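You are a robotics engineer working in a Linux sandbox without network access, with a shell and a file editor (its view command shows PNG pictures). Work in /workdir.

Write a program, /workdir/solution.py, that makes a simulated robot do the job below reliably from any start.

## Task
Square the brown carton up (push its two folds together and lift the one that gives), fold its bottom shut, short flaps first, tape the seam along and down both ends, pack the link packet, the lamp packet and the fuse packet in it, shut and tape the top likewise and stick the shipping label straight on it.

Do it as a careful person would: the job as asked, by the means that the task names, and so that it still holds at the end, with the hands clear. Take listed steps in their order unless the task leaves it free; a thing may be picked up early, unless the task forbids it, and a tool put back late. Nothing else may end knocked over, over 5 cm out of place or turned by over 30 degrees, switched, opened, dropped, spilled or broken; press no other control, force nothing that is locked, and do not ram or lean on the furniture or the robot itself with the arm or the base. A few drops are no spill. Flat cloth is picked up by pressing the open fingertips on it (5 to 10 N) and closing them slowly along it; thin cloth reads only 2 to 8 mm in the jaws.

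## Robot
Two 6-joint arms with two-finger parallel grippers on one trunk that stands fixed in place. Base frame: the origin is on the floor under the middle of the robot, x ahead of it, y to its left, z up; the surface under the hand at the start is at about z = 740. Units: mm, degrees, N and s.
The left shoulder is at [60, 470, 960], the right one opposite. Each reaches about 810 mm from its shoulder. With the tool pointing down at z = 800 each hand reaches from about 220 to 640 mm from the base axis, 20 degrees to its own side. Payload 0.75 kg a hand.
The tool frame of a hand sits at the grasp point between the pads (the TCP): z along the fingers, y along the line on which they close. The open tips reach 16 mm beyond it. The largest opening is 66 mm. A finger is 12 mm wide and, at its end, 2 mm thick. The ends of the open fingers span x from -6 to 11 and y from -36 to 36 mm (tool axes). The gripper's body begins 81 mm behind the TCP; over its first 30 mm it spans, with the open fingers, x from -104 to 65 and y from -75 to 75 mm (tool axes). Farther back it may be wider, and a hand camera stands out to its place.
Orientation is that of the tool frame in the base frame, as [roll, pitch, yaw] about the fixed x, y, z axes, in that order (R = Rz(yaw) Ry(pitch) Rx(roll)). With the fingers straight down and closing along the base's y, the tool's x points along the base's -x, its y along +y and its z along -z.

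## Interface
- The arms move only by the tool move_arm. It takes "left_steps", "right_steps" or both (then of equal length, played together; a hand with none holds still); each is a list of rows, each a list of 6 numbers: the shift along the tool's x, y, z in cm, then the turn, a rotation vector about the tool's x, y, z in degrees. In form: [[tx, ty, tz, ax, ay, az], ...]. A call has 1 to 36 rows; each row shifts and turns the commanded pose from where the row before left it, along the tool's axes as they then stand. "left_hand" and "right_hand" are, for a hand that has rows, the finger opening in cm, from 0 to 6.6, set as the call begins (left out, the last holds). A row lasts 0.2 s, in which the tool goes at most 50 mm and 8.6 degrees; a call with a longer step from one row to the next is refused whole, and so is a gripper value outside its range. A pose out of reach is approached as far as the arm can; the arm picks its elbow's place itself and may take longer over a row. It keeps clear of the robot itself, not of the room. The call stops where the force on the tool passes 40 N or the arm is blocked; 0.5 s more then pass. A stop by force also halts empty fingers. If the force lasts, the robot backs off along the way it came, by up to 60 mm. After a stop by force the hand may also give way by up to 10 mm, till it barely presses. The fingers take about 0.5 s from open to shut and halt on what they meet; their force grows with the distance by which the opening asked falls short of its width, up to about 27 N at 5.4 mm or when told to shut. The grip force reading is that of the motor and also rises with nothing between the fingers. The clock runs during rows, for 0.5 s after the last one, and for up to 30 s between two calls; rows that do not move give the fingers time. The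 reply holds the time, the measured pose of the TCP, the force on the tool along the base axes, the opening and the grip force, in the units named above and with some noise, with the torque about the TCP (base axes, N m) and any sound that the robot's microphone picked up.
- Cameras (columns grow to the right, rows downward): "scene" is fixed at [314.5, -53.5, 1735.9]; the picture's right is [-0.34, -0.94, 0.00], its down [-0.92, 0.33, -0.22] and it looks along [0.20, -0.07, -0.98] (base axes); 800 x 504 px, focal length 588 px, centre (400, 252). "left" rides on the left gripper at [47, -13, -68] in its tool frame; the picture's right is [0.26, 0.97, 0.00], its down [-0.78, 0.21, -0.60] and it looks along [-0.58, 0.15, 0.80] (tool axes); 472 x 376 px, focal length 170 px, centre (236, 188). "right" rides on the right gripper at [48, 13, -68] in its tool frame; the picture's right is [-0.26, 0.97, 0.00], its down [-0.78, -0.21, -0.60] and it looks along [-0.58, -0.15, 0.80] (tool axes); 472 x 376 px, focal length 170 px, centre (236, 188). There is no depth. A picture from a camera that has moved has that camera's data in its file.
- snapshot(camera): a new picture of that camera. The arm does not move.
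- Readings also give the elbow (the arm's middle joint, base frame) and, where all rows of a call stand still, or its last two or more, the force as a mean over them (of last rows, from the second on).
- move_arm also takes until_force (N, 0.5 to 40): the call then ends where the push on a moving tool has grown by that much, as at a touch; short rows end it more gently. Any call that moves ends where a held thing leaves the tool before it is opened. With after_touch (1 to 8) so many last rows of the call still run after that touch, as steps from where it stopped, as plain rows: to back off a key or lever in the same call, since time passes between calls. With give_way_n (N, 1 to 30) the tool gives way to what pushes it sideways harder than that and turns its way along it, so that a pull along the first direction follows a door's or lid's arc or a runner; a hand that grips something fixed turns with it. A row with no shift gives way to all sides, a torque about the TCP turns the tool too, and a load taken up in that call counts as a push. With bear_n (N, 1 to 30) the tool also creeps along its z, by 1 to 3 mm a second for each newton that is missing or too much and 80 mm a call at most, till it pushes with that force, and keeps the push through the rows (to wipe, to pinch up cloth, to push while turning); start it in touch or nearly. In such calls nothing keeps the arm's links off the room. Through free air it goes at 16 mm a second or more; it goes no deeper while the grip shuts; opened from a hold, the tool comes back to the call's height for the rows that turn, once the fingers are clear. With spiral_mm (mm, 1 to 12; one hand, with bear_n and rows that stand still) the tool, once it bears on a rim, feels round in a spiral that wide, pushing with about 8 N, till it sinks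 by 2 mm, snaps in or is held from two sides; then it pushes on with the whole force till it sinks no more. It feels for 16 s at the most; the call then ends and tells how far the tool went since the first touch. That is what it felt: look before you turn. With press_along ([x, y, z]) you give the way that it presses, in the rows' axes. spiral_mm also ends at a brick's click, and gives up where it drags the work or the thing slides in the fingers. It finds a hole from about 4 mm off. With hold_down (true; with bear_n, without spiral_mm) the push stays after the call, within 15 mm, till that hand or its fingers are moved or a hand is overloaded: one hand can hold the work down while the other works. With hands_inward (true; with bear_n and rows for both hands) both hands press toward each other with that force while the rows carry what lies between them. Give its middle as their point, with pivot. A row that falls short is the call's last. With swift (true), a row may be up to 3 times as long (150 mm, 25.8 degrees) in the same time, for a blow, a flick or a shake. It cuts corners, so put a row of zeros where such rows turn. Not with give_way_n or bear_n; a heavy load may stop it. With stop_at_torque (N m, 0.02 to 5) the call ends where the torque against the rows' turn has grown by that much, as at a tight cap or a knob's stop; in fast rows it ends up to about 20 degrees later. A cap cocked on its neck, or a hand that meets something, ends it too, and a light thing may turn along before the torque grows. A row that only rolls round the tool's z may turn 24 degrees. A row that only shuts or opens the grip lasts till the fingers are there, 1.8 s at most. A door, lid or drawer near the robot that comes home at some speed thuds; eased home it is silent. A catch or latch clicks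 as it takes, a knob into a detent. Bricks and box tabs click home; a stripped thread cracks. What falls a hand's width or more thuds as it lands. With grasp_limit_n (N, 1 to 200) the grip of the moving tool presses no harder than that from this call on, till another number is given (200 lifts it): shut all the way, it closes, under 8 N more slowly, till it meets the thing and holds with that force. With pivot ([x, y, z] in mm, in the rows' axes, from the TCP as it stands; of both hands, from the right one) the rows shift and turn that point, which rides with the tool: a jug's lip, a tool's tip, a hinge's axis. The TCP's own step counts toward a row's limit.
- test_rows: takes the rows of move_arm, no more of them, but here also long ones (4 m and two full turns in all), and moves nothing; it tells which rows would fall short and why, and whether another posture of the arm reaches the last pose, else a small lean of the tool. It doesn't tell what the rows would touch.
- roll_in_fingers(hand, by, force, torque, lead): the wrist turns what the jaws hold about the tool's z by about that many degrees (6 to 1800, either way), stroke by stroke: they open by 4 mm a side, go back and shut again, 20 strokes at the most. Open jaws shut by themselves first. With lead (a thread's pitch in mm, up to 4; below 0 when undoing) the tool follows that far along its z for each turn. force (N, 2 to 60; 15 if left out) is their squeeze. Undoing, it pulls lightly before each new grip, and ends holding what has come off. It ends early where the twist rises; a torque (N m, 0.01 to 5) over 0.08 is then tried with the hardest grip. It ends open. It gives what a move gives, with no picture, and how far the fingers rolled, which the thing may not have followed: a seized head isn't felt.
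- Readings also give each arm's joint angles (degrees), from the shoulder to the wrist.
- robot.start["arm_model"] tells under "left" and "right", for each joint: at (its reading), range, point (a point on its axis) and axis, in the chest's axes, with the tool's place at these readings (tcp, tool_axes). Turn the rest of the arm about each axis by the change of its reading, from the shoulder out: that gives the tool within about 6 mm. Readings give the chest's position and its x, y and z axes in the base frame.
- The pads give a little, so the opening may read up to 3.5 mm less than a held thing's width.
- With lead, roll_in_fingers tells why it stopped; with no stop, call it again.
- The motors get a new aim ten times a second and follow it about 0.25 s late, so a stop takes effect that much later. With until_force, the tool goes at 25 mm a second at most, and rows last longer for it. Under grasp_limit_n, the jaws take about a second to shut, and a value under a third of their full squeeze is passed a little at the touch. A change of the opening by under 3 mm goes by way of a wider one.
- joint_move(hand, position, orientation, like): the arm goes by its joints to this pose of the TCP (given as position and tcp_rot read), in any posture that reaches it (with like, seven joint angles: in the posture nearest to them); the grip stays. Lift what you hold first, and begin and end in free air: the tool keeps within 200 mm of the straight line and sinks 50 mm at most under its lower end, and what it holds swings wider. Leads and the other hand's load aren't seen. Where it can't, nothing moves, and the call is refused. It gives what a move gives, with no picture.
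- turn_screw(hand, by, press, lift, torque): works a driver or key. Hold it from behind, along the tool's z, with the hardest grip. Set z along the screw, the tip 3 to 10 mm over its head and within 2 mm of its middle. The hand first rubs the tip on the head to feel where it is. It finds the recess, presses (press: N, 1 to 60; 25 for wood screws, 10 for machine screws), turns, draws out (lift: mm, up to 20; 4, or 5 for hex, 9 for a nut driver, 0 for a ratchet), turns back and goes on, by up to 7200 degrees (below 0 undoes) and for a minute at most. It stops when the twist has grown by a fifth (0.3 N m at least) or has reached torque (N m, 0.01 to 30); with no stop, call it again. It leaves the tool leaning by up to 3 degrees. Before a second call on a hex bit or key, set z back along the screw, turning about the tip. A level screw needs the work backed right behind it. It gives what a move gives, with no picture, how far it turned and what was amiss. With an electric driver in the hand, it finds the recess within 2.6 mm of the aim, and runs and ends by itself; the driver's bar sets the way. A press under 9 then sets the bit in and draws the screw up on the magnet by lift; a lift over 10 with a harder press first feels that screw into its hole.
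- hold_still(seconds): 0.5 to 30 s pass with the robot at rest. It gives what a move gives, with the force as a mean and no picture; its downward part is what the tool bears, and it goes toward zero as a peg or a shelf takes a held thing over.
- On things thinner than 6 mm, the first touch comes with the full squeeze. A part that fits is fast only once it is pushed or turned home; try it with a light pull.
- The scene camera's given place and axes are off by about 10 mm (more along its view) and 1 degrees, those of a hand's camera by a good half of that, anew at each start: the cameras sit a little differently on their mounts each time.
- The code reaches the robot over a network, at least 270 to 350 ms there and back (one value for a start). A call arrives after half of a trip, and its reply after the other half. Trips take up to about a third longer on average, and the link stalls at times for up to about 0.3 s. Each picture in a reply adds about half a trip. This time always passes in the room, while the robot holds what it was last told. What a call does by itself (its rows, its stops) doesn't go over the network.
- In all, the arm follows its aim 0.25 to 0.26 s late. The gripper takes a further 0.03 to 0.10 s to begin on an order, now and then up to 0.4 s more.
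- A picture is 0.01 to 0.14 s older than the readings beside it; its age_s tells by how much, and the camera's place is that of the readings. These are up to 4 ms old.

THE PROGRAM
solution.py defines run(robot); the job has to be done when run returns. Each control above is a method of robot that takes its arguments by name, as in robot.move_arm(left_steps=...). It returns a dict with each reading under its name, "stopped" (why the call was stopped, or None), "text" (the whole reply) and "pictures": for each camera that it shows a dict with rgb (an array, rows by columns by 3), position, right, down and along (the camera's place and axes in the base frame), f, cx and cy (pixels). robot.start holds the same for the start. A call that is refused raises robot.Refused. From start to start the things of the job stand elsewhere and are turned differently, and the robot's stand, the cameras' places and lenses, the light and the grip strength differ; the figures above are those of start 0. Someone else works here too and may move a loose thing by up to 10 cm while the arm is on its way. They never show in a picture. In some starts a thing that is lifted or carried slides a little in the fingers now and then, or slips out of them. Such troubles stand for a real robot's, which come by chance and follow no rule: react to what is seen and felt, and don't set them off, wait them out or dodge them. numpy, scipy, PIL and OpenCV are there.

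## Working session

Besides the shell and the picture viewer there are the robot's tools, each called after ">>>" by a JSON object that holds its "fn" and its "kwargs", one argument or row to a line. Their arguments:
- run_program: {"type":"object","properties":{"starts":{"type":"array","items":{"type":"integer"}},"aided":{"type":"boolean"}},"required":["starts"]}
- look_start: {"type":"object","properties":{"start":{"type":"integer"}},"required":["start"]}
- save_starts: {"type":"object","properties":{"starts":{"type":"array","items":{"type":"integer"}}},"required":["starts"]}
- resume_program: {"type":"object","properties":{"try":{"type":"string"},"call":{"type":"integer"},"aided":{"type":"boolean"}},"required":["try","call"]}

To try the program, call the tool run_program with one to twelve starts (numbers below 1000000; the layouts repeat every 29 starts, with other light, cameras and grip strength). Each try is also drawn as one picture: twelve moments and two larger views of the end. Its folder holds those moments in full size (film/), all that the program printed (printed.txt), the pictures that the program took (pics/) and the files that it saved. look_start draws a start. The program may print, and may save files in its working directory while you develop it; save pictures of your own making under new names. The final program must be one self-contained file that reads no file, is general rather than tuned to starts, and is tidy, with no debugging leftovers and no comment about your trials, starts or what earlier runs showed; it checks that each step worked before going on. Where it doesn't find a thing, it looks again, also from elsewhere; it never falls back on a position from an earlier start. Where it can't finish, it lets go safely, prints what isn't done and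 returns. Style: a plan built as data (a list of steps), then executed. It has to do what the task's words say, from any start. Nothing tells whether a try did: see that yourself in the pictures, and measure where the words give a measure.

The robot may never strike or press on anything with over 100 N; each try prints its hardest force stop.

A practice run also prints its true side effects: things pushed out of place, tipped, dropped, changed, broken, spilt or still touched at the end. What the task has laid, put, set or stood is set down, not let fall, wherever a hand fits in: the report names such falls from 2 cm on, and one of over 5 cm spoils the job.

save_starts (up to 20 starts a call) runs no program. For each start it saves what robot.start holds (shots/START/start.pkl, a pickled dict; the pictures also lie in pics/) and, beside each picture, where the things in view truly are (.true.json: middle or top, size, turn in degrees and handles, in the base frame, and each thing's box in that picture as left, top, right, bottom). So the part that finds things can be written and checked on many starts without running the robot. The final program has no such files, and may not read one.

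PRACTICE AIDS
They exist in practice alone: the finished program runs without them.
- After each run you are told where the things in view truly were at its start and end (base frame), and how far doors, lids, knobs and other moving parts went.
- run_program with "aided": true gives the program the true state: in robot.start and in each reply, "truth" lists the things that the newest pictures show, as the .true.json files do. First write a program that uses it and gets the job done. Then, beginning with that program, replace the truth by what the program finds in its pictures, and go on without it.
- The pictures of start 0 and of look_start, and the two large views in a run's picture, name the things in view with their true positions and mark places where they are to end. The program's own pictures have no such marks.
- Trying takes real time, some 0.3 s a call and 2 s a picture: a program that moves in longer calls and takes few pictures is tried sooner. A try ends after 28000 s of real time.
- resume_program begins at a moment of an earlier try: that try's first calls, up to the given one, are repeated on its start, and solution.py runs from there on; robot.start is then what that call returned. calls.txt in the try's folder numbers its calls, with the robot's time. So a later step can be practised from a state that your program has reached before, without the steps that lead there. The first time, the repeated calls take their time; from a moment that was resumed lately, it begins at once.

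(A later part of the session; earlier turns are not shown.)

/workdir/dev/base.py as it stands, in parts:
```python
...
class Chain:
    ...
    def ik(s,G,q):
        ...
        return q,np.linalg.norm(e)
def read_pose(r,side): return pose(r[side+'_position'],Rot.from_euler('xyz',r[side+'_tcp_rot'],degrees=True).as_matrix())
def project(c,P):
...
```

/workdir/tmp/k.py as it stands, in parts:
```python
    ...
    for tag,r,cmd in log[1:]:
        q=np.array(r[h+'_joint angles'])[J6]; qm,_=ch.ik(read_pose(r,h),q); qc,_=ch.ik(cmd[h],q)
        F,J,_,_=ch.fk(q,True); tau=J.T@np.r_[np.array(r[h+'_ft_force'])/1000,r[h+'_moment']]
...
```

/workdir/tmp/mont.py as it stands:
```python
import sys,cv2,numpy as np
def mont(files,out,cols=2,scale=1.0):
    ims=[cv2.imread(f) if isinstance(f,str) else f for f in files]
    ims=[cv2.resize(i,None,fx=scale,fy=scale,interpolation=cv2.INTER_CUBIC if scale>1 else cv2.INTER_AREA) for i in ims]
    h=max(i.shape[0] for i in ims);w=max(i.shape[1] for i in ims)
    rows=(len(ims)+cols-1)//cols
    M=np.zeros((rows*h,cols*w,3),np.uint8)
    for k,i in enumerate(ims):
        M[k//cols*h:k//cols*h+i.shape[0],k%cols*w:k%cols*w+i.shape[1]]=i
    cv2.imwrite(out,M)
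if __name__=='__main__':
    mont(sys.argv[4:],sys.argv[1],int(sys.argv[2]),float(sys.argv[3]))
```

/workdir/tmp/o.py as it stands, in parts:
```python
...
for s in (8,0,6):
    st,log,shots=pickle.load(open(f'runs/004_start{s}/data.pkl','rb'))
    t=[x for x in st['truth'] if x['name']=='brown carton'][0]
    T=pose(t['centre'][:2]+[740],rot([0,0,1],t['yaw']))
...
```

View /workdir/tmp/a.png

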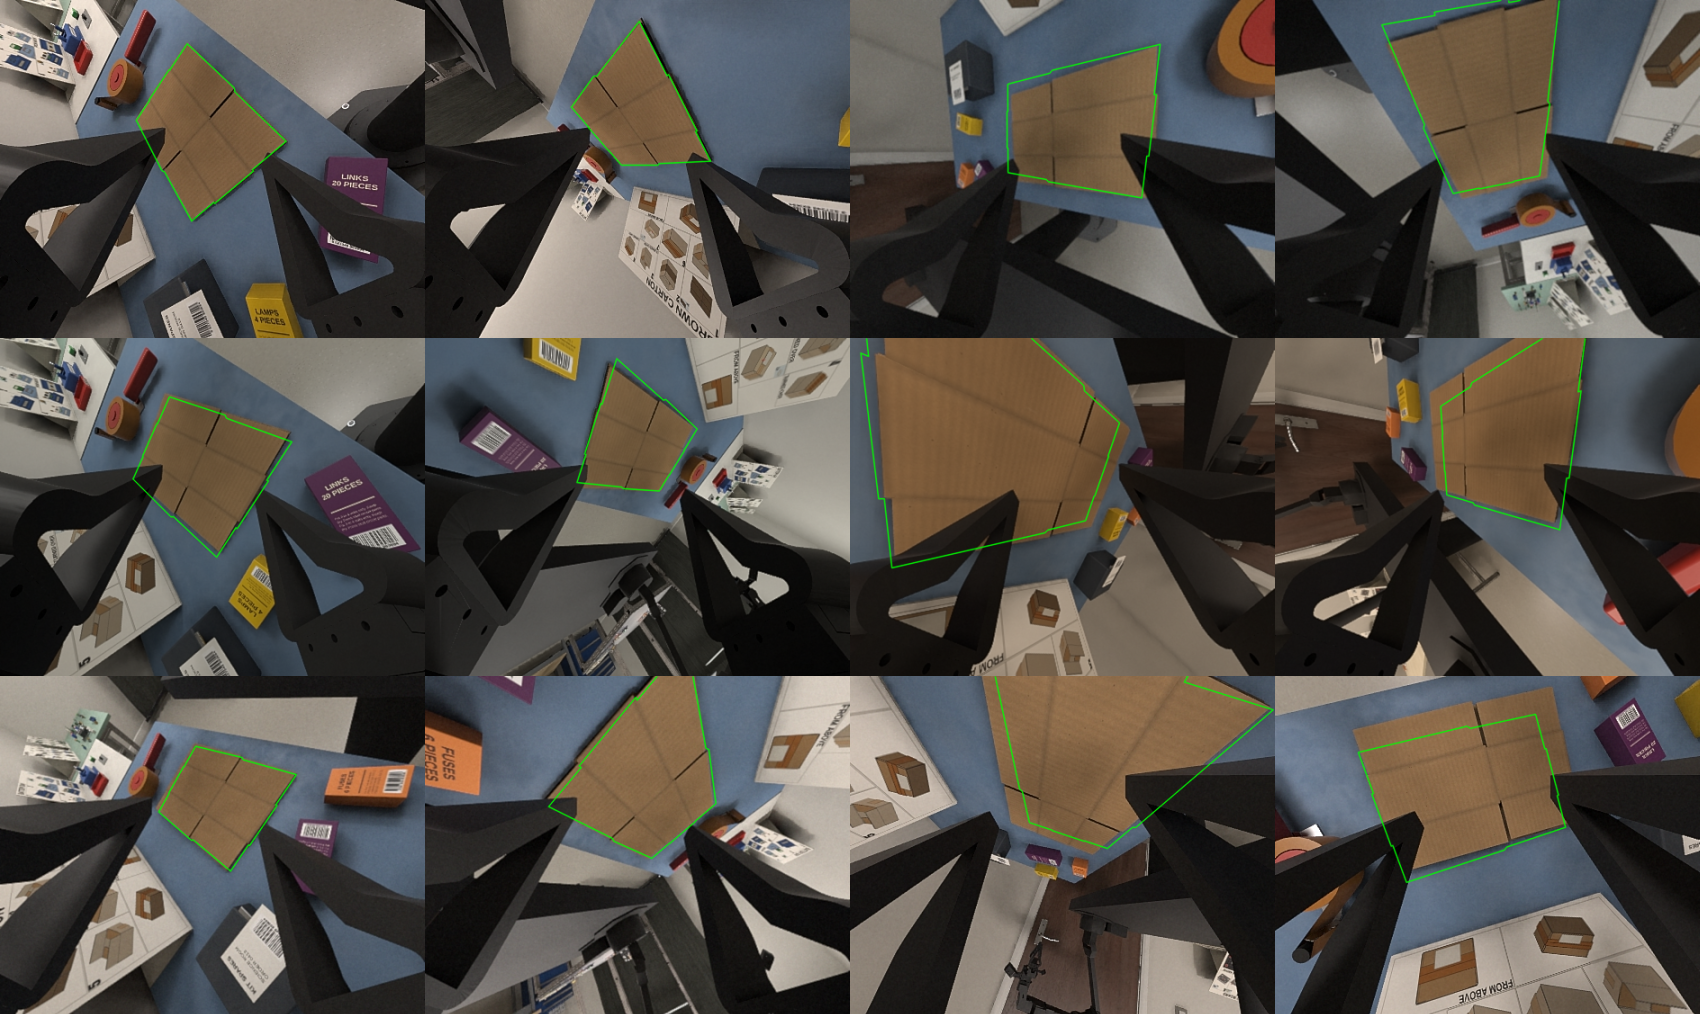

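```bash
cd /workdir; mkdir -p src; cat > src/a_geometry.py <<'E'
import itertools

import cv2
import numpy as np
from scipy.optimize import least_squares
from scipy.spatial import ConvexHull
from scipy.spatial.transform import Rotation

HANDS = ("left", "right")
TABLE = 740.0
X, Y, Z = np.eye(3)


# ---------------------------------------------------------------- geometry

def unit(v):
    v = np.asarray(v, float)
    return v / np.maximum(np.linalg.norm(v, axis=-1, keepdims=True), 1e-12)


def spin(degrees):
    """Rotation matrix of a rotation vector given in degrees."""
    return cv2.Rodrigues(np.radians(np.asarray(degrees, float)))[0]


def spin_of(R):
    return Rotation.from_matrix(R[:3, :3]).as_rotvec(degrees=True)


def pose(p=(0, 0, 0), R=np.eye(3)):
    T = np.eye(4)
    T[:3, :3], T[:3, 3] = R, p
    return T


def inv(T):
    return pose(-T[:3, :3].T @ T[:3, 3], T[:3, :3].T)


def at(T, points):
    return np.asarray(points, float) @ T[:3, :3].T + T[:3, 3]


def about(point, degrees):
    """The turn by a rotation vector about an axis through a point."""
    R = spin(degrees)
    return pose(np.asarray(point, float) - R @ point, R)


def on_table(x, y, yaw, z=0.0):
    return pose((x, y, TABLE + z), spin(Z * yaw))


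def heading(v):
    return float(np.degrees(np.arctan2(v[1], v[0])))


def wrap(angle, period=360.0):
    return (angle + period / 2) % period - period / 2


def aim(z, x=None, y=None):
    """Axes with the given z, and with x or y as near to the hint as may be."""
    z = unit(z)
    if x is None:
        x = np.cross(y, z)
    x = unit(x - z * np.dot(x, z))
    return np.column_stack([x, np.cross(z, x), z])


def blend(A, B, s):
    turn = spin_of(A[:3, :3].T @ B[:3, :3])
    return pose(A[:3, 3] + s * (B[:3, 3] - A[:3, 3]), A[:3, :3] @ spin(s * turn))


def gap(A, B):
    """Distance and angle between two poses."""
    return np.linalg.norm(A[:3, 3] - B[:3, 3]), np.linalg.norm(spin_of(A[:3, :3].T @ B[:3, :3]))


class Solid:
    """A convex body: its corners, face planes and edges."""

    def __init__(self, points):
        hull = ConvexHull(np.asarray(points, float))
        self.points = hull.points[hull.vertices]
        self.planes, face = np.unique(hull.equations.round(5) + 0.0, axis=0, return_inverse=True)
        face = face.ravel()
        edges, sides = [], []
        for i, (corners, neighbours) in enumerate(zip(hull.simplices, hull.neighbors)):
            for k, j in enumerate(neighbours):
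                if i < j and face[i] != face[j]:
                    edges.append(hull.points[np.delete(corners, k)])
                    sides.append((face[i], face[j]))
        self.edges, self.sides = np.array(edges), np.array(sides)

    def depth(self, points):
        """About how far points lie outside the body; below zero inside."""
        return (points @ self.planes[:, :3].T + self.planes[:, 3]).max(-1)

    def hit(self, eye, rays):
        """How far along each ray the body is met; infinite where it is missed."""
        slope = rays @ self.planes[:, :3].T
        slope[abs(slope) < 1e-9] = 1e-9
        t = -(self.planes[:, :3] @ eye + self.planes[:, 3]) / slope
        enter = np.where(slope < 0, t, 0).max(-1)
        leave = np.where(slope > 0, t, np.inf).min(-1)
        return np.where(enter < leave, enter, np.inf)

    def outline(self, eye):
        facing = self.planes[:, :3] @ eye + self.planes[:, 3] > 0
        return self.edges[facing[self.sides[:, 0]] != facing[self.sides[:, 1]]]


def block(xs, ys, zs):
    return Solid(list(itertools.product(xs, ys, zs)))


def disc(x, y, radius, zs, n=24):
    turns = np.arange(n) * 2 * np.pi / n
    return Solid([(x + radius * np.cos(a), y + radius * np.sin(a), z) for a in turns for z in zs])


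def cast(parts, eye, rays):
    """Distance to the nearest of the (solid, pose) parts along each ray, and its index or -1."""
    reach = np.array([s.hit(at(inv(T), eye), rays @ T[:3, :3]) for s, T in parts])
    nearest = reach.min(0)
    return nearest, np.where(np.isfinite(nearest), reach.argmin(0), -1)


E
cat > tmp/study.py <<'E'
import sys,pickle;sys.path.append('tmp');sys.path.append('dev')
from mont import mont
import base
exec(open('src/a_geometry.py').read())
np.set_printoptions(precision=2)
MOUNT={'left':pose([48,-13,-68],spin([-31.2,-24,72.4])),'right':pose([48,13,-68],spin([-25.7,-33.4,100.8]))}
TH=3.5
def flat_parts():
    P=[]
    for T,L,hh in ((pose([-100,0,3.3]),200,48),(pose([100,0,3.3],spin([0,-2.2,0])),140,44),(pose([240,0,8.8],spin([0,180,0])),200,48),(pose([40,0,8.8],spin([0,177.8,0])),140,44)):
        P.append((block((0,L),(-hh,hh),(-TH,0)),T))
        for s in (1,-1): P.append((block((3,L-3),(s*hh,s*(hh+71.5)),(-TH,0)),T))
    return P
def proj(c,C,P):
    d=at(inv(C),P); return d[...,:2]/d[...,2:]*c['f']+[c['cx']-.5,c['cy']-.5]
def rays(c,C,uv):
    return unit(np.c_[(uv-[c['cx']-.5,c['cy']-.5])/c['f'],np.ones(len(uv))])@C[:3,:3].T
def samp(im,uv): return cv2.remap(im,uv[...,0].astype('f'),uv[...,1].astype('f'),cv2.INTER_LINEAR,borderMode=cv2.BORDER_CONSTANT)
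def marks(c,C,parts,W):
    eye=C[:3,3]; P=[];D=[];M=[]
    for s,T in parts:
        for a,b in at(T,s.outline(at(inv(T),eye))):
            n=int(np.linalg.norm(b-a)/6)
            for k in range(n): P.append(a+(b-a)*(k+.5)/n);D.append(unit(b-a));M.append(at(T,s.points.mean(0)))
    P,D,M=map(np.array,(P,D,M)); ok=at(inv(C),P)[:,2]>30; P,D,M=P[ok],D[ok],M[ok]
    uv=proj(c,C,P); t=unit(proj(c,C,P+D)-uv); n=np.c_[t[:,1],-t[:,0]]
    n*=-np.sign(((proj(c,C,P+(M-P)*.01)-uv)*n).sum(1))[:,None]
    ok=(cast(parts,eye,rays(c,C,uv+.3*n))[1]<0)&(cast(parts,eye,rays(c,C,uv+4*n))[1]<0)&(uv>3).all(1)&(uv<[c['cx']*2-4,c['cy']*2-4]).all(1)
    P,uv,n=P[ok],uv[ok],n[ok]
    s=np.arange(-W-5,W+5.1,.5); im=c['rgb'].astype('f')
    pr=samp(im,uv[:,None]+s[None,:,None]*n[:,None])
    w=np.log((pr[...,0]+8)/(pr[...,2]+8)); blue=np.clip((-w-.05)/.2,0,1); brown=np.clip((w-.25)/.25,0,1)
    K=np.arange(10,len(s)-10)
    sc=np.min([np.mean([blue[:,K+j] for j in range(1,7)],0)-np.mean([blue[:,K-j] for j in range(1,7)],0),np.max([brown[:,K-j] for j in range(3,11)],0)],0)-.1*abs(s[K])/W
    k=K[sc.argmax(1)]; ok=sc.max(1)>.5; i=np.arange(len(k))
    off=s[k]
    for it in range(2):
        pr=samp(im,uv[:,None]+(off[:,None]+np.arange(-2.5,2.6,.5))[...,None]*n[:,None])
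        f=pr[...,2]-pr[...,0]; a=(f-f[:,:1])/(f[:,-1:]-f[:,:1]+1e-3)
        off=off+np.clip(2.5-.5*(a.sum(1)-.5),-1.5,1.5)
    return P[ok],(uv+off[:,None]*n)[ok],n[ok]
if __name__=='__main__':
  out={}
  for s in (8,0,6):
    st,log,shots=pickle.load(open(f'runs/004_start{s}/data.pkl','rb'))
    t=[x for x in st['truth'] if x['name']=='brown carton'][0]; t2=[x for x in st['truth'] if x['name']=='brown carton back wall'][0]
    T0=on_table(*t['centre'][:2],heading(np.subtract(t2['pivot'],t['centre']))); parts=[(a,T0@T) for a,T in flat_parts()]
    for h in HANDS:
        ch=base.Chain(st,h); V=[]
        for hh,c,r,_ in shots[:-2]:
            if hh!=h: continue
            C=pose(c['position'],aim(c['along'],x=c['right'])); q,_=ch.ik(C@inv(MOUNT[h]),np.array(r[h+'_joint angles'])[base.J6])
            x=np.zeros(6); cam=lambda x:C@pose(x[:3],spin(x[3:]))
            try:
              for W in (30,25,12,6,3,3):
                P,uv,n=marks(c,cam(x),parts,W)
                f=lambda x:np.r_[((proj(c,cam(x),P)-uv)*n).sum(1),x/[10,10,10,4,4,4]*W/3*.3]
                x=least_squares(f,x,loss='soft_l1',f_scale=W/6).x
            except Exception as e: continue
            e=np.median(abs(f(x)))
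            if e<.5 and len(P)>90: V.append((q,c['f'],P,uv,n,cam(x),C))
            if s==6 and h=='right': 
                E=inv(C@inv(MOUNT[h]))@cam(x)@inv(MOUNT[h]); print(q.round(0),E[:3,3].round(0),spin_of(E).round(1),len(P),round(e,2))
        out[s,h]=(ch,V); print(s,h,len(V))
  pickle.dump(out,open('tmp/study.pkl','wb'))
E
time python3 tmp/study.py
```

```text
8 left 22
8 right 22
0 left 22
0 right 13
6 left 22
[-40. -14. 108.  -0.  87. -40.] [-8.  4.  6.] [ 4.7  2.  -2.6] 33 0.08
[ 58.  35.  56. -12.  95. 145.] [-18.   4.   9.] [-4.2 -2.5 -2.4] 167 0.09
[  -4.  -12.  120.   24.   71. -104.] [-14.   2.  16.] [-1.7  4.5 -4.2] 199 0.11
[   2.    5.  123.   45.   47. -144.] [-22.   6.  17.] [-3.6  2.  -5.6] 145 0.08
[ 25.  -1. 106.  17.  72.   1.] [-19.  -4.  16.] [ 4.4  0.5 -4.2] 170 0.11
[-15.  39.  89.  51.  97. -10.] [-14. -10.  22.] [ 4.9  1.7 -1.3] 180 0.09
[ 55.  51.  43. -21. 114.  42.] [-18.  -6.   5.] [ 2.7 -4.1 -1.1] 101 0.08
[ 45.  55.  42.  -5. 111.  23.] [-23.  -3.   8.] [ 4.5 -1.5 -0.8] 92 0.08
[ 16.   2. 119.  35.  57.  31.] [-17.  -6.  17.] [ 3.8 -1.6 -5.1] 128 0.11
[45. 32. 73. -5. 90. 90.] [-22.   3.   8.] [-0.  -4.9 -2.7] 104 0.07
[ 13.   7. 102.  27.  82. -14.] [-17.  -5.  17.] [ 4.6  2.1 -3.1] 166 0.11
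[ 19.  52.  32.  28. 118.  28.] [-26.  -2.  16.] [ 3.8 -0.6  0. ] 155 0.13
[ 49.  25.  97. -21.  65. -81.] [-14.  -7.   9.] [ 0.6  4.9 -4.6] 114 0.13
[ -9.   9. 128.  66.  60. 101.] [-31.  -6.  18.] [-0.6 -4.6 -4.3] 123 0.08
[  58.   35.   66.  -32.   89. -100.] [-10.  -5.   7.] [-0.5  4.9 -2.8] 151 0.09
[ 10.  31.  70.  28. 103. -17.] [-21.  -5.  17.] [ 4.3  2.8 -1.1] 167 0.14
[ 37.  14. 112.  12.  43.  77.] [-18.  -1.  13.] [ 0.8 -2.9 -6.1] 107 0.14
[40. 32. 72. -4. 88. 78.] [-23.   2.   8.] [ 0.9 -4.6 -2.9] 102 0.05
[-20.  18. 118.  60.  73.  72.] [-27. -11.  19.] [ 1.8 -4.6 -3.4] 170 0.09
[ 61.  42.  53. -33. 101. -91.] [-11.  -5.   6.] [ 0.4  5.  -1.8] 170 0.11
[ -9.  -6. 119.  38.  80. -41.] [-10.  -5.  19.] [ 3.1  3.8 -3.4] 180 0.08
[  35.   13.  109.   -1.   53. -104.] [-16.  -3.  13.] [-1.3  4.  -5.5] 113 0.08
[10. 26. 91. 39. 75. 51.] [-22.  -5.  18.] [ 3.6 -2.9 -3.2] 117 0.12
6 right 22
real	0m12.030s
user	0m12.060s
sys	0m0.164s
```

```bash
cd /workdir; cat > tmp/study2.py <<'E'
import sys;sys.path.append('tmp')
from study import *
out=pickle.load(open('tmp/study.pkl','rb'))
def fk(h,q,dl=np.zeros(3)):
    s=1 if h=='right' else -1
    T=pose([60,-470*s,960],spin(Z*q[0]*s)); F=[T]
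    for p,a,v in (([0,0,0],Y,q[1]),([59.55,0,300+dl[0]],Y,q[2]),([0,0,200+dl[1]],Z*s,q[3]),([0,0,100],Y,q[4]),([0,0,199.7+dl[2]],Z*s,q[5])):
        T=T@pose(p,spin(a*v)); F.append(T)
    return F,[Z*s,Y,Y,Z*s,Y,Z*s]
MASS=[(1,.8,[12,0,207]),(2,.79,[0,0,106]),(3,.42,[0,0,51]),(4,.42,[0,0,47]),(5,.6,[-8,0,-110])]
def grav(h,q):
    F,A=fk(h,q); t=np.zeros(6)
    for j in range(6):
        for k,m,p in MASS:
            if k>=j: t[j]+=np.cross(at(F[k],p)-F[j][:3,3],[0,0,-9.81*m])@(F[j][:3,:3]@A[j])/1000
    return t
for (s,h),(ch,V) in out.items():
    G=[grav(h,v[0]) for v in V]
    print(s,h,np.array(gap(fk(h,V[0][0])[0][-1],ch.fk(V[0][0]))))
    for name,sig in (('off',[3]*6+[5]*3+[.6]*3+[1e-4]*21),('off+g',[3]*6+[5]*3+[.6]*3+[1e-4,.3,.3,2,2,2]+[1e-4]*15),('off+g+b',[3]*6+[5]*3+[.6]*3+[1e-4,.3,.3,2,2,2]+[1e-4,1e-4,1e-4,1,1,1]+[1e-4]*9),('all',[3]*6+[5]*3+[.6]*3+[1e-4,.3,.3,2,2,2]+[1e-4,1e-4,1e-4,1,1,1]+[5]*3+[1,1,1e-4]+[3,3,1e-4])):
        sig=np.array(sig)
        def cam(x,i):
            x=x*sig; B=about([60,470 if h=='left' else -470,960],x[27:30]); B[:3,3]+=x[24:27]
            return B@fk(h,V[i][0]+x[:6]+x[12:18]*G[i]+x[18:24]*np.tanh(G[i]/.03),x[30:33])[0][-1]@MOUNT[h]@pose(x[6:9],spin(x[9:12]))
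        c=dict(f=170,cx=236,cy=188)
        f=lambda x:np.concatenate([((proj(c,cam(x,i),v[2])-v[3])*v[4]).sum(1) for i,v in enumerate(V)]+[x*.5])
        x=least_squares(f,np.zeros(33),loss='soft_l1',f_scale=.5).x
        e=np.array([gap(cam(x,i)@inv(MOUNT[h]),v[5]@inv(MOUNT[h])) for i,v in enumerate(V)])
        print('  ',name,round(np.median(abs(f(x))),3),np.median(e,0),(x*sig)[sig>.01])
E
time python3 tmp/study2.py
```

```text
8 left [0.14 0.06]
   off 0.129 [1.35 0.2 ] [ 0.48  0.13 -0.32 -0.92 -0.4   1.36 -2.1  -0.6  -3.62 -0.45  0.08  0.02]
   off+g 0.127 [1.29 0.21] [ 0.47  0.16 -0.43 -0.87 -0.39  1.36 -1.99 -0.83 -3.48 -0.47  0.07  0.02 -0.01  0.03  0.14  0.01 -1.31]
   off+g+b 0.127 [1.31 0.21] [ 0.47  0.25 -0.47 -0.88 -0.38  1.36 -2.05 -0.7  -3.66 -0.47  0.07  0.02 -0.01  0.03  0.14 -0.09  0.87 -0.03  0.02 -0.1 ]
   all 0.109 [1.14 0.18] [ 0.3   0.75 -0.85 -0.9  -0.38  1.18 -2.3  -0.74 -3.61 -0.47  0.13  0.07 -0.02  0.07  0.14 -0.13  0.8  -0.03  0.01 -0.06 -3.32  0.27 -1.03 -0.23 -0.12  1.54  0.19]
8 right [0.07 0.07]
   off 0.218 [1.71 0.35] [-0.43 -0.28  0.44  0.99 -1.12  3.27 -2.64 -3.56 -0.21 -0.11 -0.39 -0.1 ]
   off+g 0.183 [1.61 0.27] [-0.41 -0.85  0.56  0.96 -1.24  3.27 -2.37 -4.4   0.45 -0.17 -0.43 -0.12  0.03  0.03  0.17  0.13 -1.21]
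   off+g+b 0.176 [1.64 0.27] [-0.39 -0.84  0.56  0.95 -1.24  3.29 -2.48 -4.54  0.34 -0.2  -0.42 -0.11  0.03  0.03  0.17  0.42 -0.97 -0.   -0.05 -0.07]
   all 0.147 [1.26 0.23] [-0.24 -0.18  0.39  0.96 -1.26  3.44 -2.26 -4.26  0.49 -0.15 -0.42 -0.11  0.01  0.01  0.2   0.5  -0.4  -0.   -0.05 -0.02 -1.3  -0.98  0.2  -0.03 -0.46 -0.96  0.05]
0 left [0.06 0.06]
   off 0.194 [1.98 0.36] [  0.95   0.02   0.61  -2.18  -2.07  -1.83   0.18   2.49 -10.29  -0.15   0.1    0.16]
   off+g 0.189 [1.9  0.32] [ 0.9  -0.52  0.57 -2.07 -2.12 -1.92  0.45  1.85 -8.93 -0.14  0.1   0.15  0.02  0.08  0.3  -0.03  0.27]
   off+g+b 0.188 [1.91 0.33] [ 0.91 -0.44  0.46 -2.08 -2.12 -1.92  0.42  1.93 -9.16 -0.14  0.1   0.15  0.02  0.1   0.31 -0.03 -0.33 -0.03 -0.01  0.02]
   all 0.154 [1.26 0.24] [ 0.81  0.11  0.24 -2.1  -1.98 -1.84  0.86  0.96 -7.53 -0.17  0.03  0.09 -0.01  0.02  0.06 -0.17 -0.99 -0.03 -0.02  0.09 -5.46  3.38 -1.44  0.24 -0.22  1.86  0.63]
0 right [0.2  0.06]
   off 0.42 [3.98 0.87] [ 1.34 -0.06  0.42 -2.91 -1.38 -0.27 -1.16  1.45 -2.73 -0.06  0.11  0.09]
   off+g 0.217 [1.94 0.4 ] [ 1.24 -1.75  0.72 -2.78 -1.81 -0.44 -2.22 -0.2  -0.59 -0.12  0.18  0.14  0.09  0.13  0.5  -0.02 -2.08]
   off+g+b 0.219 [1.99 0.42] [ 1.25 -1.8   0.79 -2.78 -1.79 -0.43 -2.21 -0.28 -0.56 -0.13  0.18  0.14  0.09  0.11  0.35  0.04 -1.93  0.07 -0.   -0.01]
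   all 0.124 [1.17 0.23] [ 0.94 -0.16  0.15 -2.8  -1.5  -0.63 -2.65  0.3  -0.97 -0.14  0.21  0.16  0.01 -0.02 -0.06 -0.1   0.09 -0.03  0.02 -0.12 -6.23  2.24 -1.52 -0.27 -0.29 -0.07 -0.81]
6 left [0.12 0.07]
   off 0.157 [1.52 0.27] [-0.19  0.09 -0.    0.05 -0.06  1.47  2.17  0.57  6.48 -0.2   0.14  0.  ]
   off+g 0.164 [1.33 0.26] [-0.16  0.4  -0.15 -0.07 -0.04  1.54  1.98  0.82  5.68 -0.22  0.15  0.01 -0.01 -0.01 -0.27  0.01  0.94]
   off+g+b 0.166 [1.31 0.26] [-0.15  0.42 -0.23 -1.62 -0.05  1.54  2.02  0.9   5.52 -0.22  0.15  0.01 -0.01  0.   -0.3   0.1  -0.62 -1.54 -0.03  0.04]
   all 0.146 [1.22 0.19] [-0.11  0.55 -0.4  -0.58 -0.06  1.57  2.13  0.86  4.8  -0.24  0.13 -0.   -0.    0.07 -0.05  0.04 -0.26 -0.6  -0.01 -0.   -0.72  0.01  0.79 -0.07 -0.31  0.78  1.38]
6 right [0.08 0.06]
   off 0.407 [3.98 0.86] [ 1.33 -0.69  0.32 -4.32 -0.16 -1.42  2.16  5.83 23.99  0.17  0.24  0.08]
   off+g 0.347 [3.25 0.65] [ 1.32  0.2   0.37 -4.31 -0.03 -1.43  2.78  6.2  22.23  0.08  0.13  0.   -0.04 -0.1  -0.43 -0.    2.3 ]
   off+g+b 0.346 [3.13 0.63] [ 1.34  0.2   0.28 -4.34 -0.01 -1.37  2.71  6.25 22.3   0.07  0.15  0.02 -0.04 -0.08 -0.72 -0.01 36.08  0.09  0.02 -1.24]
   all 0.15 [1.03 0.2 ] [ 1.28  0.24  0.48 -4.27 -0.15 -1.41  2.39  8.19 19.96  0.23  0.18  0.04 -0.02 -0.06 -0.04  0.04  1.86 -0.01 -0.01 -0.1   2.29  4.84  1.02 -0.45 -0.26 -0.8  -1.32]
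real	0m18.424s
user	0m36.176s
sys	0m0.076s
```

```bash
cd /workdir; python3 - <<'E'
import re
s=open('tmp/study2.py').read()
a=s.index("    for name,sig in"); b=s.index("        sig=np.array(sig)")
s=s[:a]+"""    o=[3]*6+[5,5,12]+[.6]*3; z=[1e-4]
    for name,sig in (('bt',o+z*12+[5]*3+z*6),('br',o+z*15+[1,1]+z*4),('b6',o+z*12+[5]*3+[1,1]+z*4),('b6g',o+[1e-4,.3,.3,2,2,2]+z*6+[5]*3+[1,1]+z*4),('b6l',o+z*12+[5]*3+[1,1]+z+[3,3]+z)):
"""+s[b:]
open('tmp/study3.py','w').write(s)
E
OMP_NUM_THREADS=1 python3 tmp/study3.py | cut -c1-170
```

```text
8 left [0.14 0.06]
   bt 0.118 [1.21 0.2 ] [ 0.34  0.01 -0.3  -0.91 -0.36  1.25 -2.18 -0.26 -4.   -0.44  0.11  0.05 -1.76 -1.26 -1.92]
   br 0.127 [1.42 0.22] [ 0.45 -0.1  -0.27 -0.9  -0.38  1.32 -2.1  -0.77 -3.34 -0.46  0.08  0.03  0.11  0.16]
   b6 0.117 [1.2  0.21] [ 0.35  0.07 -0.31 -0.91 -0.36  1.28 -2.18 -0.18 -4.09 -0.44  0.1   0.05 -1.77 -1.19 -2.36 -0.04 -0.08]
   b6g 0.114 [1.16 0.21] [ 0.29  0.15 -0.7  -0.9  -0.36  1.19 -2.19 -0.13 -4.5  -0.45  0.11  0.06 -0.    0.08  0.04 -0.11 -0.59 -2.21 -1.88 -2.14 -0.07 -0.03]
   b6l 0.113 [1.16 0.19] [ 0.35  0.17 -0.33 -0.91 -0.39  1.24 -2.26 -0.74 -3.31 -0.45  0.12  0.06 -2.52  0.29 -1.71 -0.08 -0.04  1.32  0.2 ]
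8 right [0.07 0.07]
   bt 0.179 [1.67 0.26] [-0.4  -0.37  0.34  0.96 -1.17  3.26 -2.29 -4.47  0.84 -0.16 -0.44 -0.12 -1.55 -0.89  0.07]
   br 0.186 [1.47 0.26] [-0.34 -0.65  0.51  1.   -1.11  3.38 -2.68 -4.06  0.36 -0.14 -0.37 -0.09 -0.26  0.11]
   b6 0.155 [1.26 0.21] [-0.25 -0.22  0.33  0.98 -1.2   3.44 -2.23 -4.29  0.79 -0.14 -0.42 -0.11 -1.98 -1.28 -0.82 -0.14 -0.32]
   b6g 0.154 [1.19 0.21] [-0.22 -0.44  0.48  0.98 -1.2   3.47 -2.23 -4.34  0.71 -0.15 -0.42 -0.11  0.01 -0.01  0.01  0.09 -0.42 -1.44 -1.41 -0.9  -0.13 -0.28]
   b6l 0.152 [1.36 0.22] [-0.27 -0.2   0.35  0.98 -1.2   3.41 -2.19 -3.67 -0.14 -0.13 -0.43 -0.12 -1.17 -0.57 -1.13 -0.13 -0.36 -1.01 -0.58]
0 left [0.06 0.06]
   bt 0.164 [1.12 0.19] [ 0.72 -0.05  0.47 -2.18 -2.06 -1.98  0.71  1.48 -8.53 -0.18  0.06  0.12 -3.82  0.57 -0.89]
   br 0.197 [1.95 0.34] [  0.94  -0.19   0.66  -2.17  -2.05  -1.82   0.19   2.37 -10.03  -0.15   0.1    0.16   0.14   0.08]
   b6 0.154 [1.25 0.21] [ 0.82  0.01  0.46 -2.17 -2.07 -1.84  0.85  1.63 -8.86 -0.18  0.03  0.08 -3.62  0.87 -1.8   0.04 -0.26]
   b6g 0.157 [1.21 0.21] [ 0.8  -0.19  0.49 -2.1  -2.01 -1.87  0.96  1.72 -8.77 -0.17  0.02  0.08  0.    0.    0.07 -0.15  1.2  -3.51  0.68 -2.12  0.14 -0.19]
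   b6l 0.157 [1.25 0.22] [ 0.84  0.01  0.47 -2.17 -2.08 -1.82  0.87  1.13 -7.87 -0.17  0.02  0.08 -4.48  2.5  -1.74  0.06 -0.29  1.19  0.35]
0 right [0.2  0.06]
   bt 0.193 [1.63 0.38] [ 0.63  0.03 -0.02 -2.83 -1.53 -1.02 -2.15  0.18  0.37 -0.05  0.09  0.05 -7.36  3.05  1.2 ]
   br 0.324 [3.64 0.72] [ 1.46 -0.71  0.49 -2.8  -1.26 -0.11 -2.17  0.86 -2.02 -0.12  0.25  0.21 -0.51  0.25]
   b6 0.132 [1.19 0.28] [ 0.94  0.21 -0.06 -2.8  -1.5  -0.64 -2.67  0.13 -0.12 -0.1   0.21  0.16 -7.55  1.75 -0.45 -0.2  -0.45]
   b6g 0.127 [1.16 0.21] [ 0.97 -0.25  0.16 -2.8  -1.52 -0.6  -2.65  0.07 -0.53 -0.13  0.21  0.16  0.02  0.   -0.03  0.01 -2.56 -6.57  1.8  -1.12 -0.23 -0.37]
   b6l 0.129 [1.11 0.24] [ 0.94  0.16 -0.02 -2.81 -1.52 -0.65 -2.66  0.35 -0.66 -0.11  0.21  0.16 -6.49  2.09 -1.   -0.18 -0.38 -0.14 -1.02]
6 left [0.12 0.07]
   bt 0.153 [1.12 0.21] [-0.24  0.31  0.02  0.06 -0.03  1.41  2.08  1.31  4.11 -0.24  0.16  0.03  0.62 -2.65  1.22]
   br 0.141 [1.39 0.25] [-0.06  0.5  -0.15  0.06 -0.08  1.64  2.22  0.89  5.43 -0.22  0.11 -0.02 -0.03 -0.43]
   b6 0.145 [1.31 0.21] [-0.11  0.39 -0.03  0.08 -0.03  1.58  2.15  1.43  3.77 -0.25  0.13 -0.01  0.92 -2.02 -0.26 -0.   -0.28]
   b6g 0.142 [1.24 0.2 ] [-0.1   0.49 -0.27  0.03 -0.03  1.59  2.09  1.62  3.42 -0.25  0.13 -0.   -0.01  0.04 -0.12 -0.03  0.3   0.78 -2.14 -0.39 -0.   -0.27]
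   b6l 0.146 [1.34 0.21] [-0.11  0.41 -0.06  0.07 -0.03  1.58  2.16  0.7   5.1  -0.24  0.12 -0.01 -0.44  0.14  0.69  0.01 -0.28  0.89  1.15]
6 right [0.08 0.06]
   bt 0.27 [2.2  0.51] [ 1.1  -0.03  0.45 -4.3  -0.21 -1.57  2.65  7.42 20.65  0.15  0.12 -0.01  2.47  3.84  1.84]
   br 0.252 [3.21 0.63] [ 1.76  0.24  0.27 -4.27 -0.35 -0.99  1.92  7.33 22.32  0.29  0.31  0.14 -0.27 -0.92]
   b6 0.154 [1.02 0.22] [ 1.3  -0.07  0.41 -4.28 -0.2  -1.39  2.29  7.79 20.77  0.23  0.19  0.05  2.02  4.24  1.71 -0.4  -0.24]
   b6g 0.15 [1.05 0.2 ] [ 1.29 -0.05  0.51 -4.27 -0.17 -1.39  2.36  7.62 20.93  0.23  0.18  0.04 -0.   -0.03  0.05  0.06 -0.99  1.85  4.21  1.72 -0.41 -0.26]
   b6l 0.151 [1.04 0.21] [ 1.31 -0.06  0.44 -4.28 -0.2  -1.38  2.3   8.24 20.02  0.23  0.19  0.05  2.53  4.73  1.12 -0.39 -0.3  -0.7  -0.46]
```

```bash
cd /workdir; cat > tmp/servo.py <<'E'
import sys;sys.path.append('tmp')
exec(open('tmp/study2.py').read().split("for (s,h)")[0])
for s in (8,0,6):
  st,log,shots=pickle.load(open(f'runs/004_start{s}/data.pkl','rb'))
  for h in HANDS:
    ch=base.Chain(st,h); D=[];G=[];S=[];prev=ch.at;D2=[]
    for k,(tag,r,cmd) in enumerate(log[:-2]):
        q=np.array(r[h+'_joint angles'])[base.J6]
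        if tag!='jump' or abs(q-prev).max()<3: continue
        qc,_=ch.ik(cmd[h],q); D.append(q-qc); G.append(grav(h,q)); S.append(np.clip((qc-prev)/2,-1,1)); prev=q; D2.append(np.array(log[k+1][1][h+'_joint angles'])[base.J6]-qc)
    D,G,S,D2=map(np.array,(D,G,S,D2)); o=''
    for DD in (D,D2):
      o=''
      for j in range(6):
        A=np.c_[G[:,j],S[:,j],np.ones(len(D))]; x=np.linalg.lstsq(A,DD[:,j],rcond=1e-5)[0]; o+=f'{x} {np.std(A@x-DD[:,j]):.2f}|'
      print(s,h[0],o)
E
python3 tmp/servo.py
```

```text
8 l [ 0.    0.01 -0.02] 0.14|[ 0.14 -0.95 -0.36] 0.33|[-0.07 -0.44  0.77] 0.20|[ 0.62 -0.17 -0.06] 0.24|[ 0.62 -0.23  0.01] 0.15|[-0.74 -0.27  0.06] 0.24|
8 l [ 0.   -0.01 -0.02] 0.09|[ 0.13 -0.9  -0.35] 0.31|[-0.26 -0.33  1.7 ] 0.15|[ 0.63 -0.09 -0.03] 0.24|[ 0.56 -0.17  0.  ] 0.15|[ 0.74 -0.21  0.  ] 0.23|
8 r [ 0.   -0.11  0.03] 0.13|[ 0.12 -0.72 -0.2 ] 0.16|[ 0.03 -0.36  0.38] 0.15|[ 0.65 -0.19 -0.01] 0.15|[ 0.22 -0.16 -0.11] 0.15|[ 5.87 -0.18  0.  ] 0.15|
8 r [ 0.   -0.11  0.02] 0.09|[ 0.12 -0.68 -0.2 ] 0.16|[ 0.16 -0.26 -0.26] 0.14|[ 0.58 -0.15 -0.02] 0.12|[-0.05 -0.11 -0.1 ] 0.15|[ 5.85 -0.14  0.  ] 0.17|
0 l [ 0.   -0.06  0.03] 0.11|[ 0.17 -0.97 -0.75] 0.22|[ 0.3  -0.48 -0.96] 0.28|[ 1.   -0.29  0.08] 0.29|[ 0.36 -0.23  0.01] 0.19|[ 4.6  -0.24  0.04] 0.32|
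0 l [ 0.   -0.06  0.02] 0.08|[ 0.18 -0.86 -0.82] 0.18|[ 0.25 -0.27 -0.84] 0.20|[ 1.15 -0.18  0.18] 0.18|[ 0.25 -0.13  0.07] 0.14|[ 7.61 -0.18 -0.02] 0.25|
0 r [ 0.   -0.08  0.02] 0.13|[ 0.12 -0.8  -0.18] 0.19|[ 0.09 -0.44  0.08] 0.16|[ 0.87 -0.19  0.03] 0.18|[-0.05 -0.23 -0.02] 0.13|[ 3.23 -0.2  -0.01] 0.18|
0 r [ 0.   -0.07 -0.  ] 0.11|[ 0.12 -0.75 -0.21] 0.17|[ 0.07 -0.33  0.12] 0.15|[ 0.73 -0.11  0.  ] 0.14|[ 0.02 -0.16 -0.02] 0.09|[ 3.69 -0.16 -0.01] 0.16|
6 l [ 0.   -0.05  0.03] 0.17|[ 0.15 -0.9  -0.45] 0.31|[ 0.3  -0.47 -1.03] 0.22|[ 1.44 -0.25  0.23] 0.32|[-0.04 -0.21  0.07] 0.16|[ 5.98 -0.29 -0.05] 0.37|
6 l [ 0.   -0.07  0.01] 0.11|[ 0.15 -0.86 -0.47] 0.30|[ 0.19 -0.37 -0.49] 0.20|[ 1.52 -0.13  0.32] 0.34|[ 0.02 -0.12  0.05] 0.16|[ 4.74 -0.25 -0.08] 0.38|
6 r [ 0.   -0.08 -0.  ] 0.13|[ 0.09 -0.74  0.13] 0.21|[ 0.14 -0.54 -0.2 ] 0.24|[ 0.53 -0.29 -0.  ] 0.16|[ 0.33 -0.26  0.02] 0.16|[ 7.07 -0.16 -0.03] 0.20|
6 r [ 0.   -0.09 -0.  ] 0.10|[ 0.1  -0.68  0.06] 0.21|[ 0.18 -0.43 -0.4 ] 0.22|[ 0.68 -0.18  0.01] 0.15|[ 0.14 -0.16  0.03] 0.18|[ 5.53 -0.11 -0.04] 0.19|
```

```bash
cd /workdir; cat > tmp/fing.py <<'E'
import sys;sys.path.append('tmp')
from study import *
M={(8,'left'):[-2.18,-0.18,-4.09,-0.44,0.1,0.05],(8,'right'):[-2.23,-4.29,0.79,-0.14,-0.42,-0.11],(0,'left'):[0.85,1.63,-8.86,-0.18,0.03,0.08],(0,'right'):[-2.67,0.13,-0.12,-0.1,0.21,0.16],(6,'left'):[2.15,1.43,3.77,-0.25,0.13,-0.01],(6,'right'):[2.29,7.79,20.77,0.23,0.19,0.05]}
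I={}
for s in (8,0,6):
    st,log,shots=pickle.load(open(f'runs/004_start{s}/data.pkl','rb'))
    for h in HANDS:
        A=np.array([c['rgb'].max(2) for hh,c,r,_ in shots[:-2] if hh==h]).astype('f')
        I[s,h]=[(np.minimum(A,140).mean(0),shots[3][2][h+'_gripper_width'])]+[(c['rgb'].max(2).astype('f'),r[h+'_gripper_width']) for hh,c,r,_ in shots[-2:] if hh==h]
        print(s,h,[w for _,w in I[s,h]])
g0=np.array([-4,4,2,-9,22,10,10,0,0,16])
def verts(g,w,sg):
    return np.array([(x,sg*(w/2+y),z) for x,y,z in [(g[0],g[7],g[9]),(g[1],g[7],g[9]),(g[0],g[7]+g[2],g[9]),(g[1],g[7]+g[2],g[9]),(g[3],g[8],-20),(g[4],g[8],-20),(g[3],g[5],-20),(g[4],g[6],-20)]])
c=dict(f=170,cx=236,cy=188); keys=list(M); x=np.r_[g0,np.concatenate([M[k] for k in keys])]; x0=x.copy()
cam=lambda x,i:MOUNT[keys[i][1]]@pose(x[10+6*i:13+6*i],spin(x[13+6*i:16+6*i]))
for W in (10,8,5,3,2,2):
    O=[]
    for i,k in enumerate(keys):
        for im,w in I[k]:
            for sg in (1,-1):
                V=verts(x,w,sg); U=proj(c,cam(x,i),V); hv=ConvexHull(U).vertices; U2=proj(c,cam(x,i),verts(x,w,-sg)); H2=ConvexHull(U2).equations
                for a,b in zip(hv,np.roll(hv,-1)):
                    if a>3 and b>3: continue
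                    L=np.linalg.norm(U[a]-U[b]); t=(np.arange(1,int(L/2)))/max(int(L/2),1)
                    if len(t)<1: continue
                    uv=proj(c,cam(x,i),V[a]+t[:,None]*(V[b]-V[a])); d=unit(U[b]-U[a]); n=np.array([d[1],-d[0]])
                    s=np.arange(-W-1,W+1.1,.25); pr=samp(im,uv[:,None]+s[None,:,None]*n); gr=pr[:,8:]-pr[:,:-8]
                    ok=(gr.max(1)>15)&(((uv+2*n)@H2[:,:2].T+H2[:,2]).max(1)>1)
                    O.append((i,w,sg,a,b,t[ok],(uv+s[4:-4][gr.argmax(1)][:,None]*n)[ok],n))
    def f(x):
        R=[];C=[cam(x,i) for i in range(6)]
        for i,w,sg,a,b,t,uv,n in O:
            V=verts(x,w,sg); R.append((proj(c,C[i],V[a]+t[:,None]*(V[b]-V[a]))-uv)@n)
        return np.concatenate(R+[(x-x0)/np.r_[[5]*9,1,[.7,.7,.7,.03,.03,.03]*6]])
    x=least_squares(f,x,loss='soft_l1',f_scale=.5).x; print(np.median(abs(f(x))),x[:10])
print((x-x0)[10:].reshape(6,6))
ims=[]
for i in (0,5):
    for im,w in I[keys[i]]:
        a=cv2.cvtColor(cv2.resize(np.uint8(np.clip(im*1.7,0,255)),None,fx=2,fy=2),cv2.COLOR_GRAY2BGR)
        for sg in (1,-1):
            U=proj(c,cam(x,i),verts(x,w,sg)); cv2.polylines(a,[np.int32((U[ConvexHull(U).vertices]*2+.5)*16)],True,(0,255,0),1,cv2.LINE_AA,4)
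        ims.append(a[240:640,120:820])
mont(ims,'tmp/a.png',2)
E
OMP_NUM_THREADS=1 python3 tmp/fing.py
cat > tmp/col.py <<'E'
import sys,json;sys.path.append('tmp')
from study import *
R={}
for s in range(19):
    d=pickle.load(open(f'shots/{s}/start.pkl','rb')); T={}
    for c in ['scene','left','right']:
        for t in json.load(open(f'shots/{s}/pics/000_{c}.true.json'))['things']: T[t['name']]=t
    for cn,c in d['pictures'].items():
        C=pose(c['position'],aim(c['along'],x=c['right'])); im=cv2.GaussianBlur(c['rgb'].astype('f'),(0,0),1)+4
        def col(P,sel=None):
            P=np.array(P,float);P=P[at(inv(C),P)[:,2]>10]
            if len(P)<5: return
            v=samp(im,proj(c,C,P)[None])[0]; v=v[v.min(1)>3]
            L=np.log(v); F=np.c_[L[:,0]-L[:,1],L[:,2]-L[:,1],L.max(1)]-ref
            F=F[sel(F)]
            if len(F)>len(P)*.25: return np.median(F,0)
        ref=np.zeros(3); tb=col([(x,y,740) for x in range(300,700,10) for y in range(-600,300,10)],lambda F:(F[:,1]-F[:,0]>.1)&(F[:,2]>3.9))
        if tb is None: tb=col([(x,y,740) for x in range(300,600,10) for y in range(int(C[1,3])-250,int(C[1,3])+250,10)]*1,lambda F:(F[:,1]-F[:,0]>.05)&(F[:,2]>3.7))
        if tb is None: continue
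        R.setdefault('table',[]).append(tb); ref=tb
        for n,t in T.items():
            if 'size' not in t or 'centre' not in t or 'leaflet' in n: continue
            G=on_table(*t['centre'][:2],t['yaw'],t['foot_top_z'][1]-740)
            grid=lambda a,b,o=(0,0,0):at(G,np.array([(u*a,v*b,0) for u in np.linspace(-.4,.4,12) for v in np.linspace(-.4,.4,12)])+o)
            if 'gun' in n:
                for nn,sel in (('red',lambda F:(F[:,0]>1)&(F[:,1]>-.55)),('roll',lambda F:(F[:,0]>.5)&(F[:,1]<-.75))):
                    v=col(grid(130,130,(35,5,0)),sel)
                    if v is not None: R.setdefault(nn,[]).append(v)
                continue
            v=col(grid(*t['size'][:2]),(lambda F:F[:,2]>.1) if 'ship' in n else (lambda F:F[:,2]<-.3) if 'feeder' in n else (lambda F:F[:,0]>.5 ) if 'lamp' not in n else (lambda F:F[:,1]<-.9))
            if v is not None: R.setdefault(n,[]).append(v)
for n,v in R.items(): print(n,len(v),np.median(v,0),np.min(v,0),np.max(v,0))
E
python3 tmp/col.py
```

```text
8 left [65.9, 0.0]
8 right [65.9, 0.0]
0 left [66.1, 0.0]
0 right [66.1, 0.0]
6 left [65.9, 0.0]
6 right [65.9, 0.0]
0.23900422712373776 [  0.5   10.48   0.37 -10.02  18.21  10.    16.22  -1.07   1.47  13.05]
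0.17918553580493055 [  0.27   9.76   1.92 -11.8   16.45  10.    15.83  -0.99   2.33  13.79]
0.20635528162940373 [  0.26   9.87   1.32 -11.56  16.63  10.    15.55  -0.82   2.36  13.82]
0.2267139310278284 [  0.31   9.87   1.47 -11.43  16.64  10.    15.48  -0.87   2.27  13.71]
0.23473768930484196 [  0.33   9.88   1.47 -11.44  16.64  10.    15.46  -0.89   2.27  13.71]
0.24349262506998817 [  0.35   9.88   1.52 -11.42  16.64  10.    15.45  -0.9    2.26  13.66]
[[ 0.5  -0.    0.63 -0.   -0.    0.13]
 [-0.56  0.28  0.16 -0.    0.   -0.09]
 [ 0.62  0.47  0.76 -0.   -0.    0.05]
 [-0.83  0.59 -0.75 -0.    0.   -0.08]
 [ 0.41 -0.25  1.74 -0.   -0.01  0.58]
 [-0.86 -0.93 -1.25 -0.    0.01 -0.3 ]]
table 56 [-0.16  0.15  4.65] [-0.22  0.09  4.4 ] [-0.09  0.23  4.88]
link packet 45 [ 0.65  0.23 -0.28] [ 0.59  0.14 -0.62] [ 0.8   0.38 -0.02]
lamp packet 39 [ 0.39 -1.52  0.39] [ 0.37 -1.64 -0.14] [ 0.4  -1.34  0.61]
fuse packet 38 [ 0.71 -0.77  0.4 ] [ 0.67 -0.82  0.2 ] [ 0.73 -0.67  0.6 ]
shipping label 37 [ 0.2  -0.21  0.52] [ 0.19 -0.22  0.39] [ 0.2  -0.2   0.68]
label feeder 42 [ 0.14 -0.13 -0.7 ] [ 0.03 -0.24 -1.62] [ 0.23 -0.04 -0.49]
red 5 [ 1.16 -0.29  0.4 ] [ 1.12 -0.3   0.32] [ 1.2  -0.27  0.46]
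roll 3 [ 0.6  -0.85  0.41] [ 0.59 -0.89  0.29] [ 0.61 -0.83  0.43]
```

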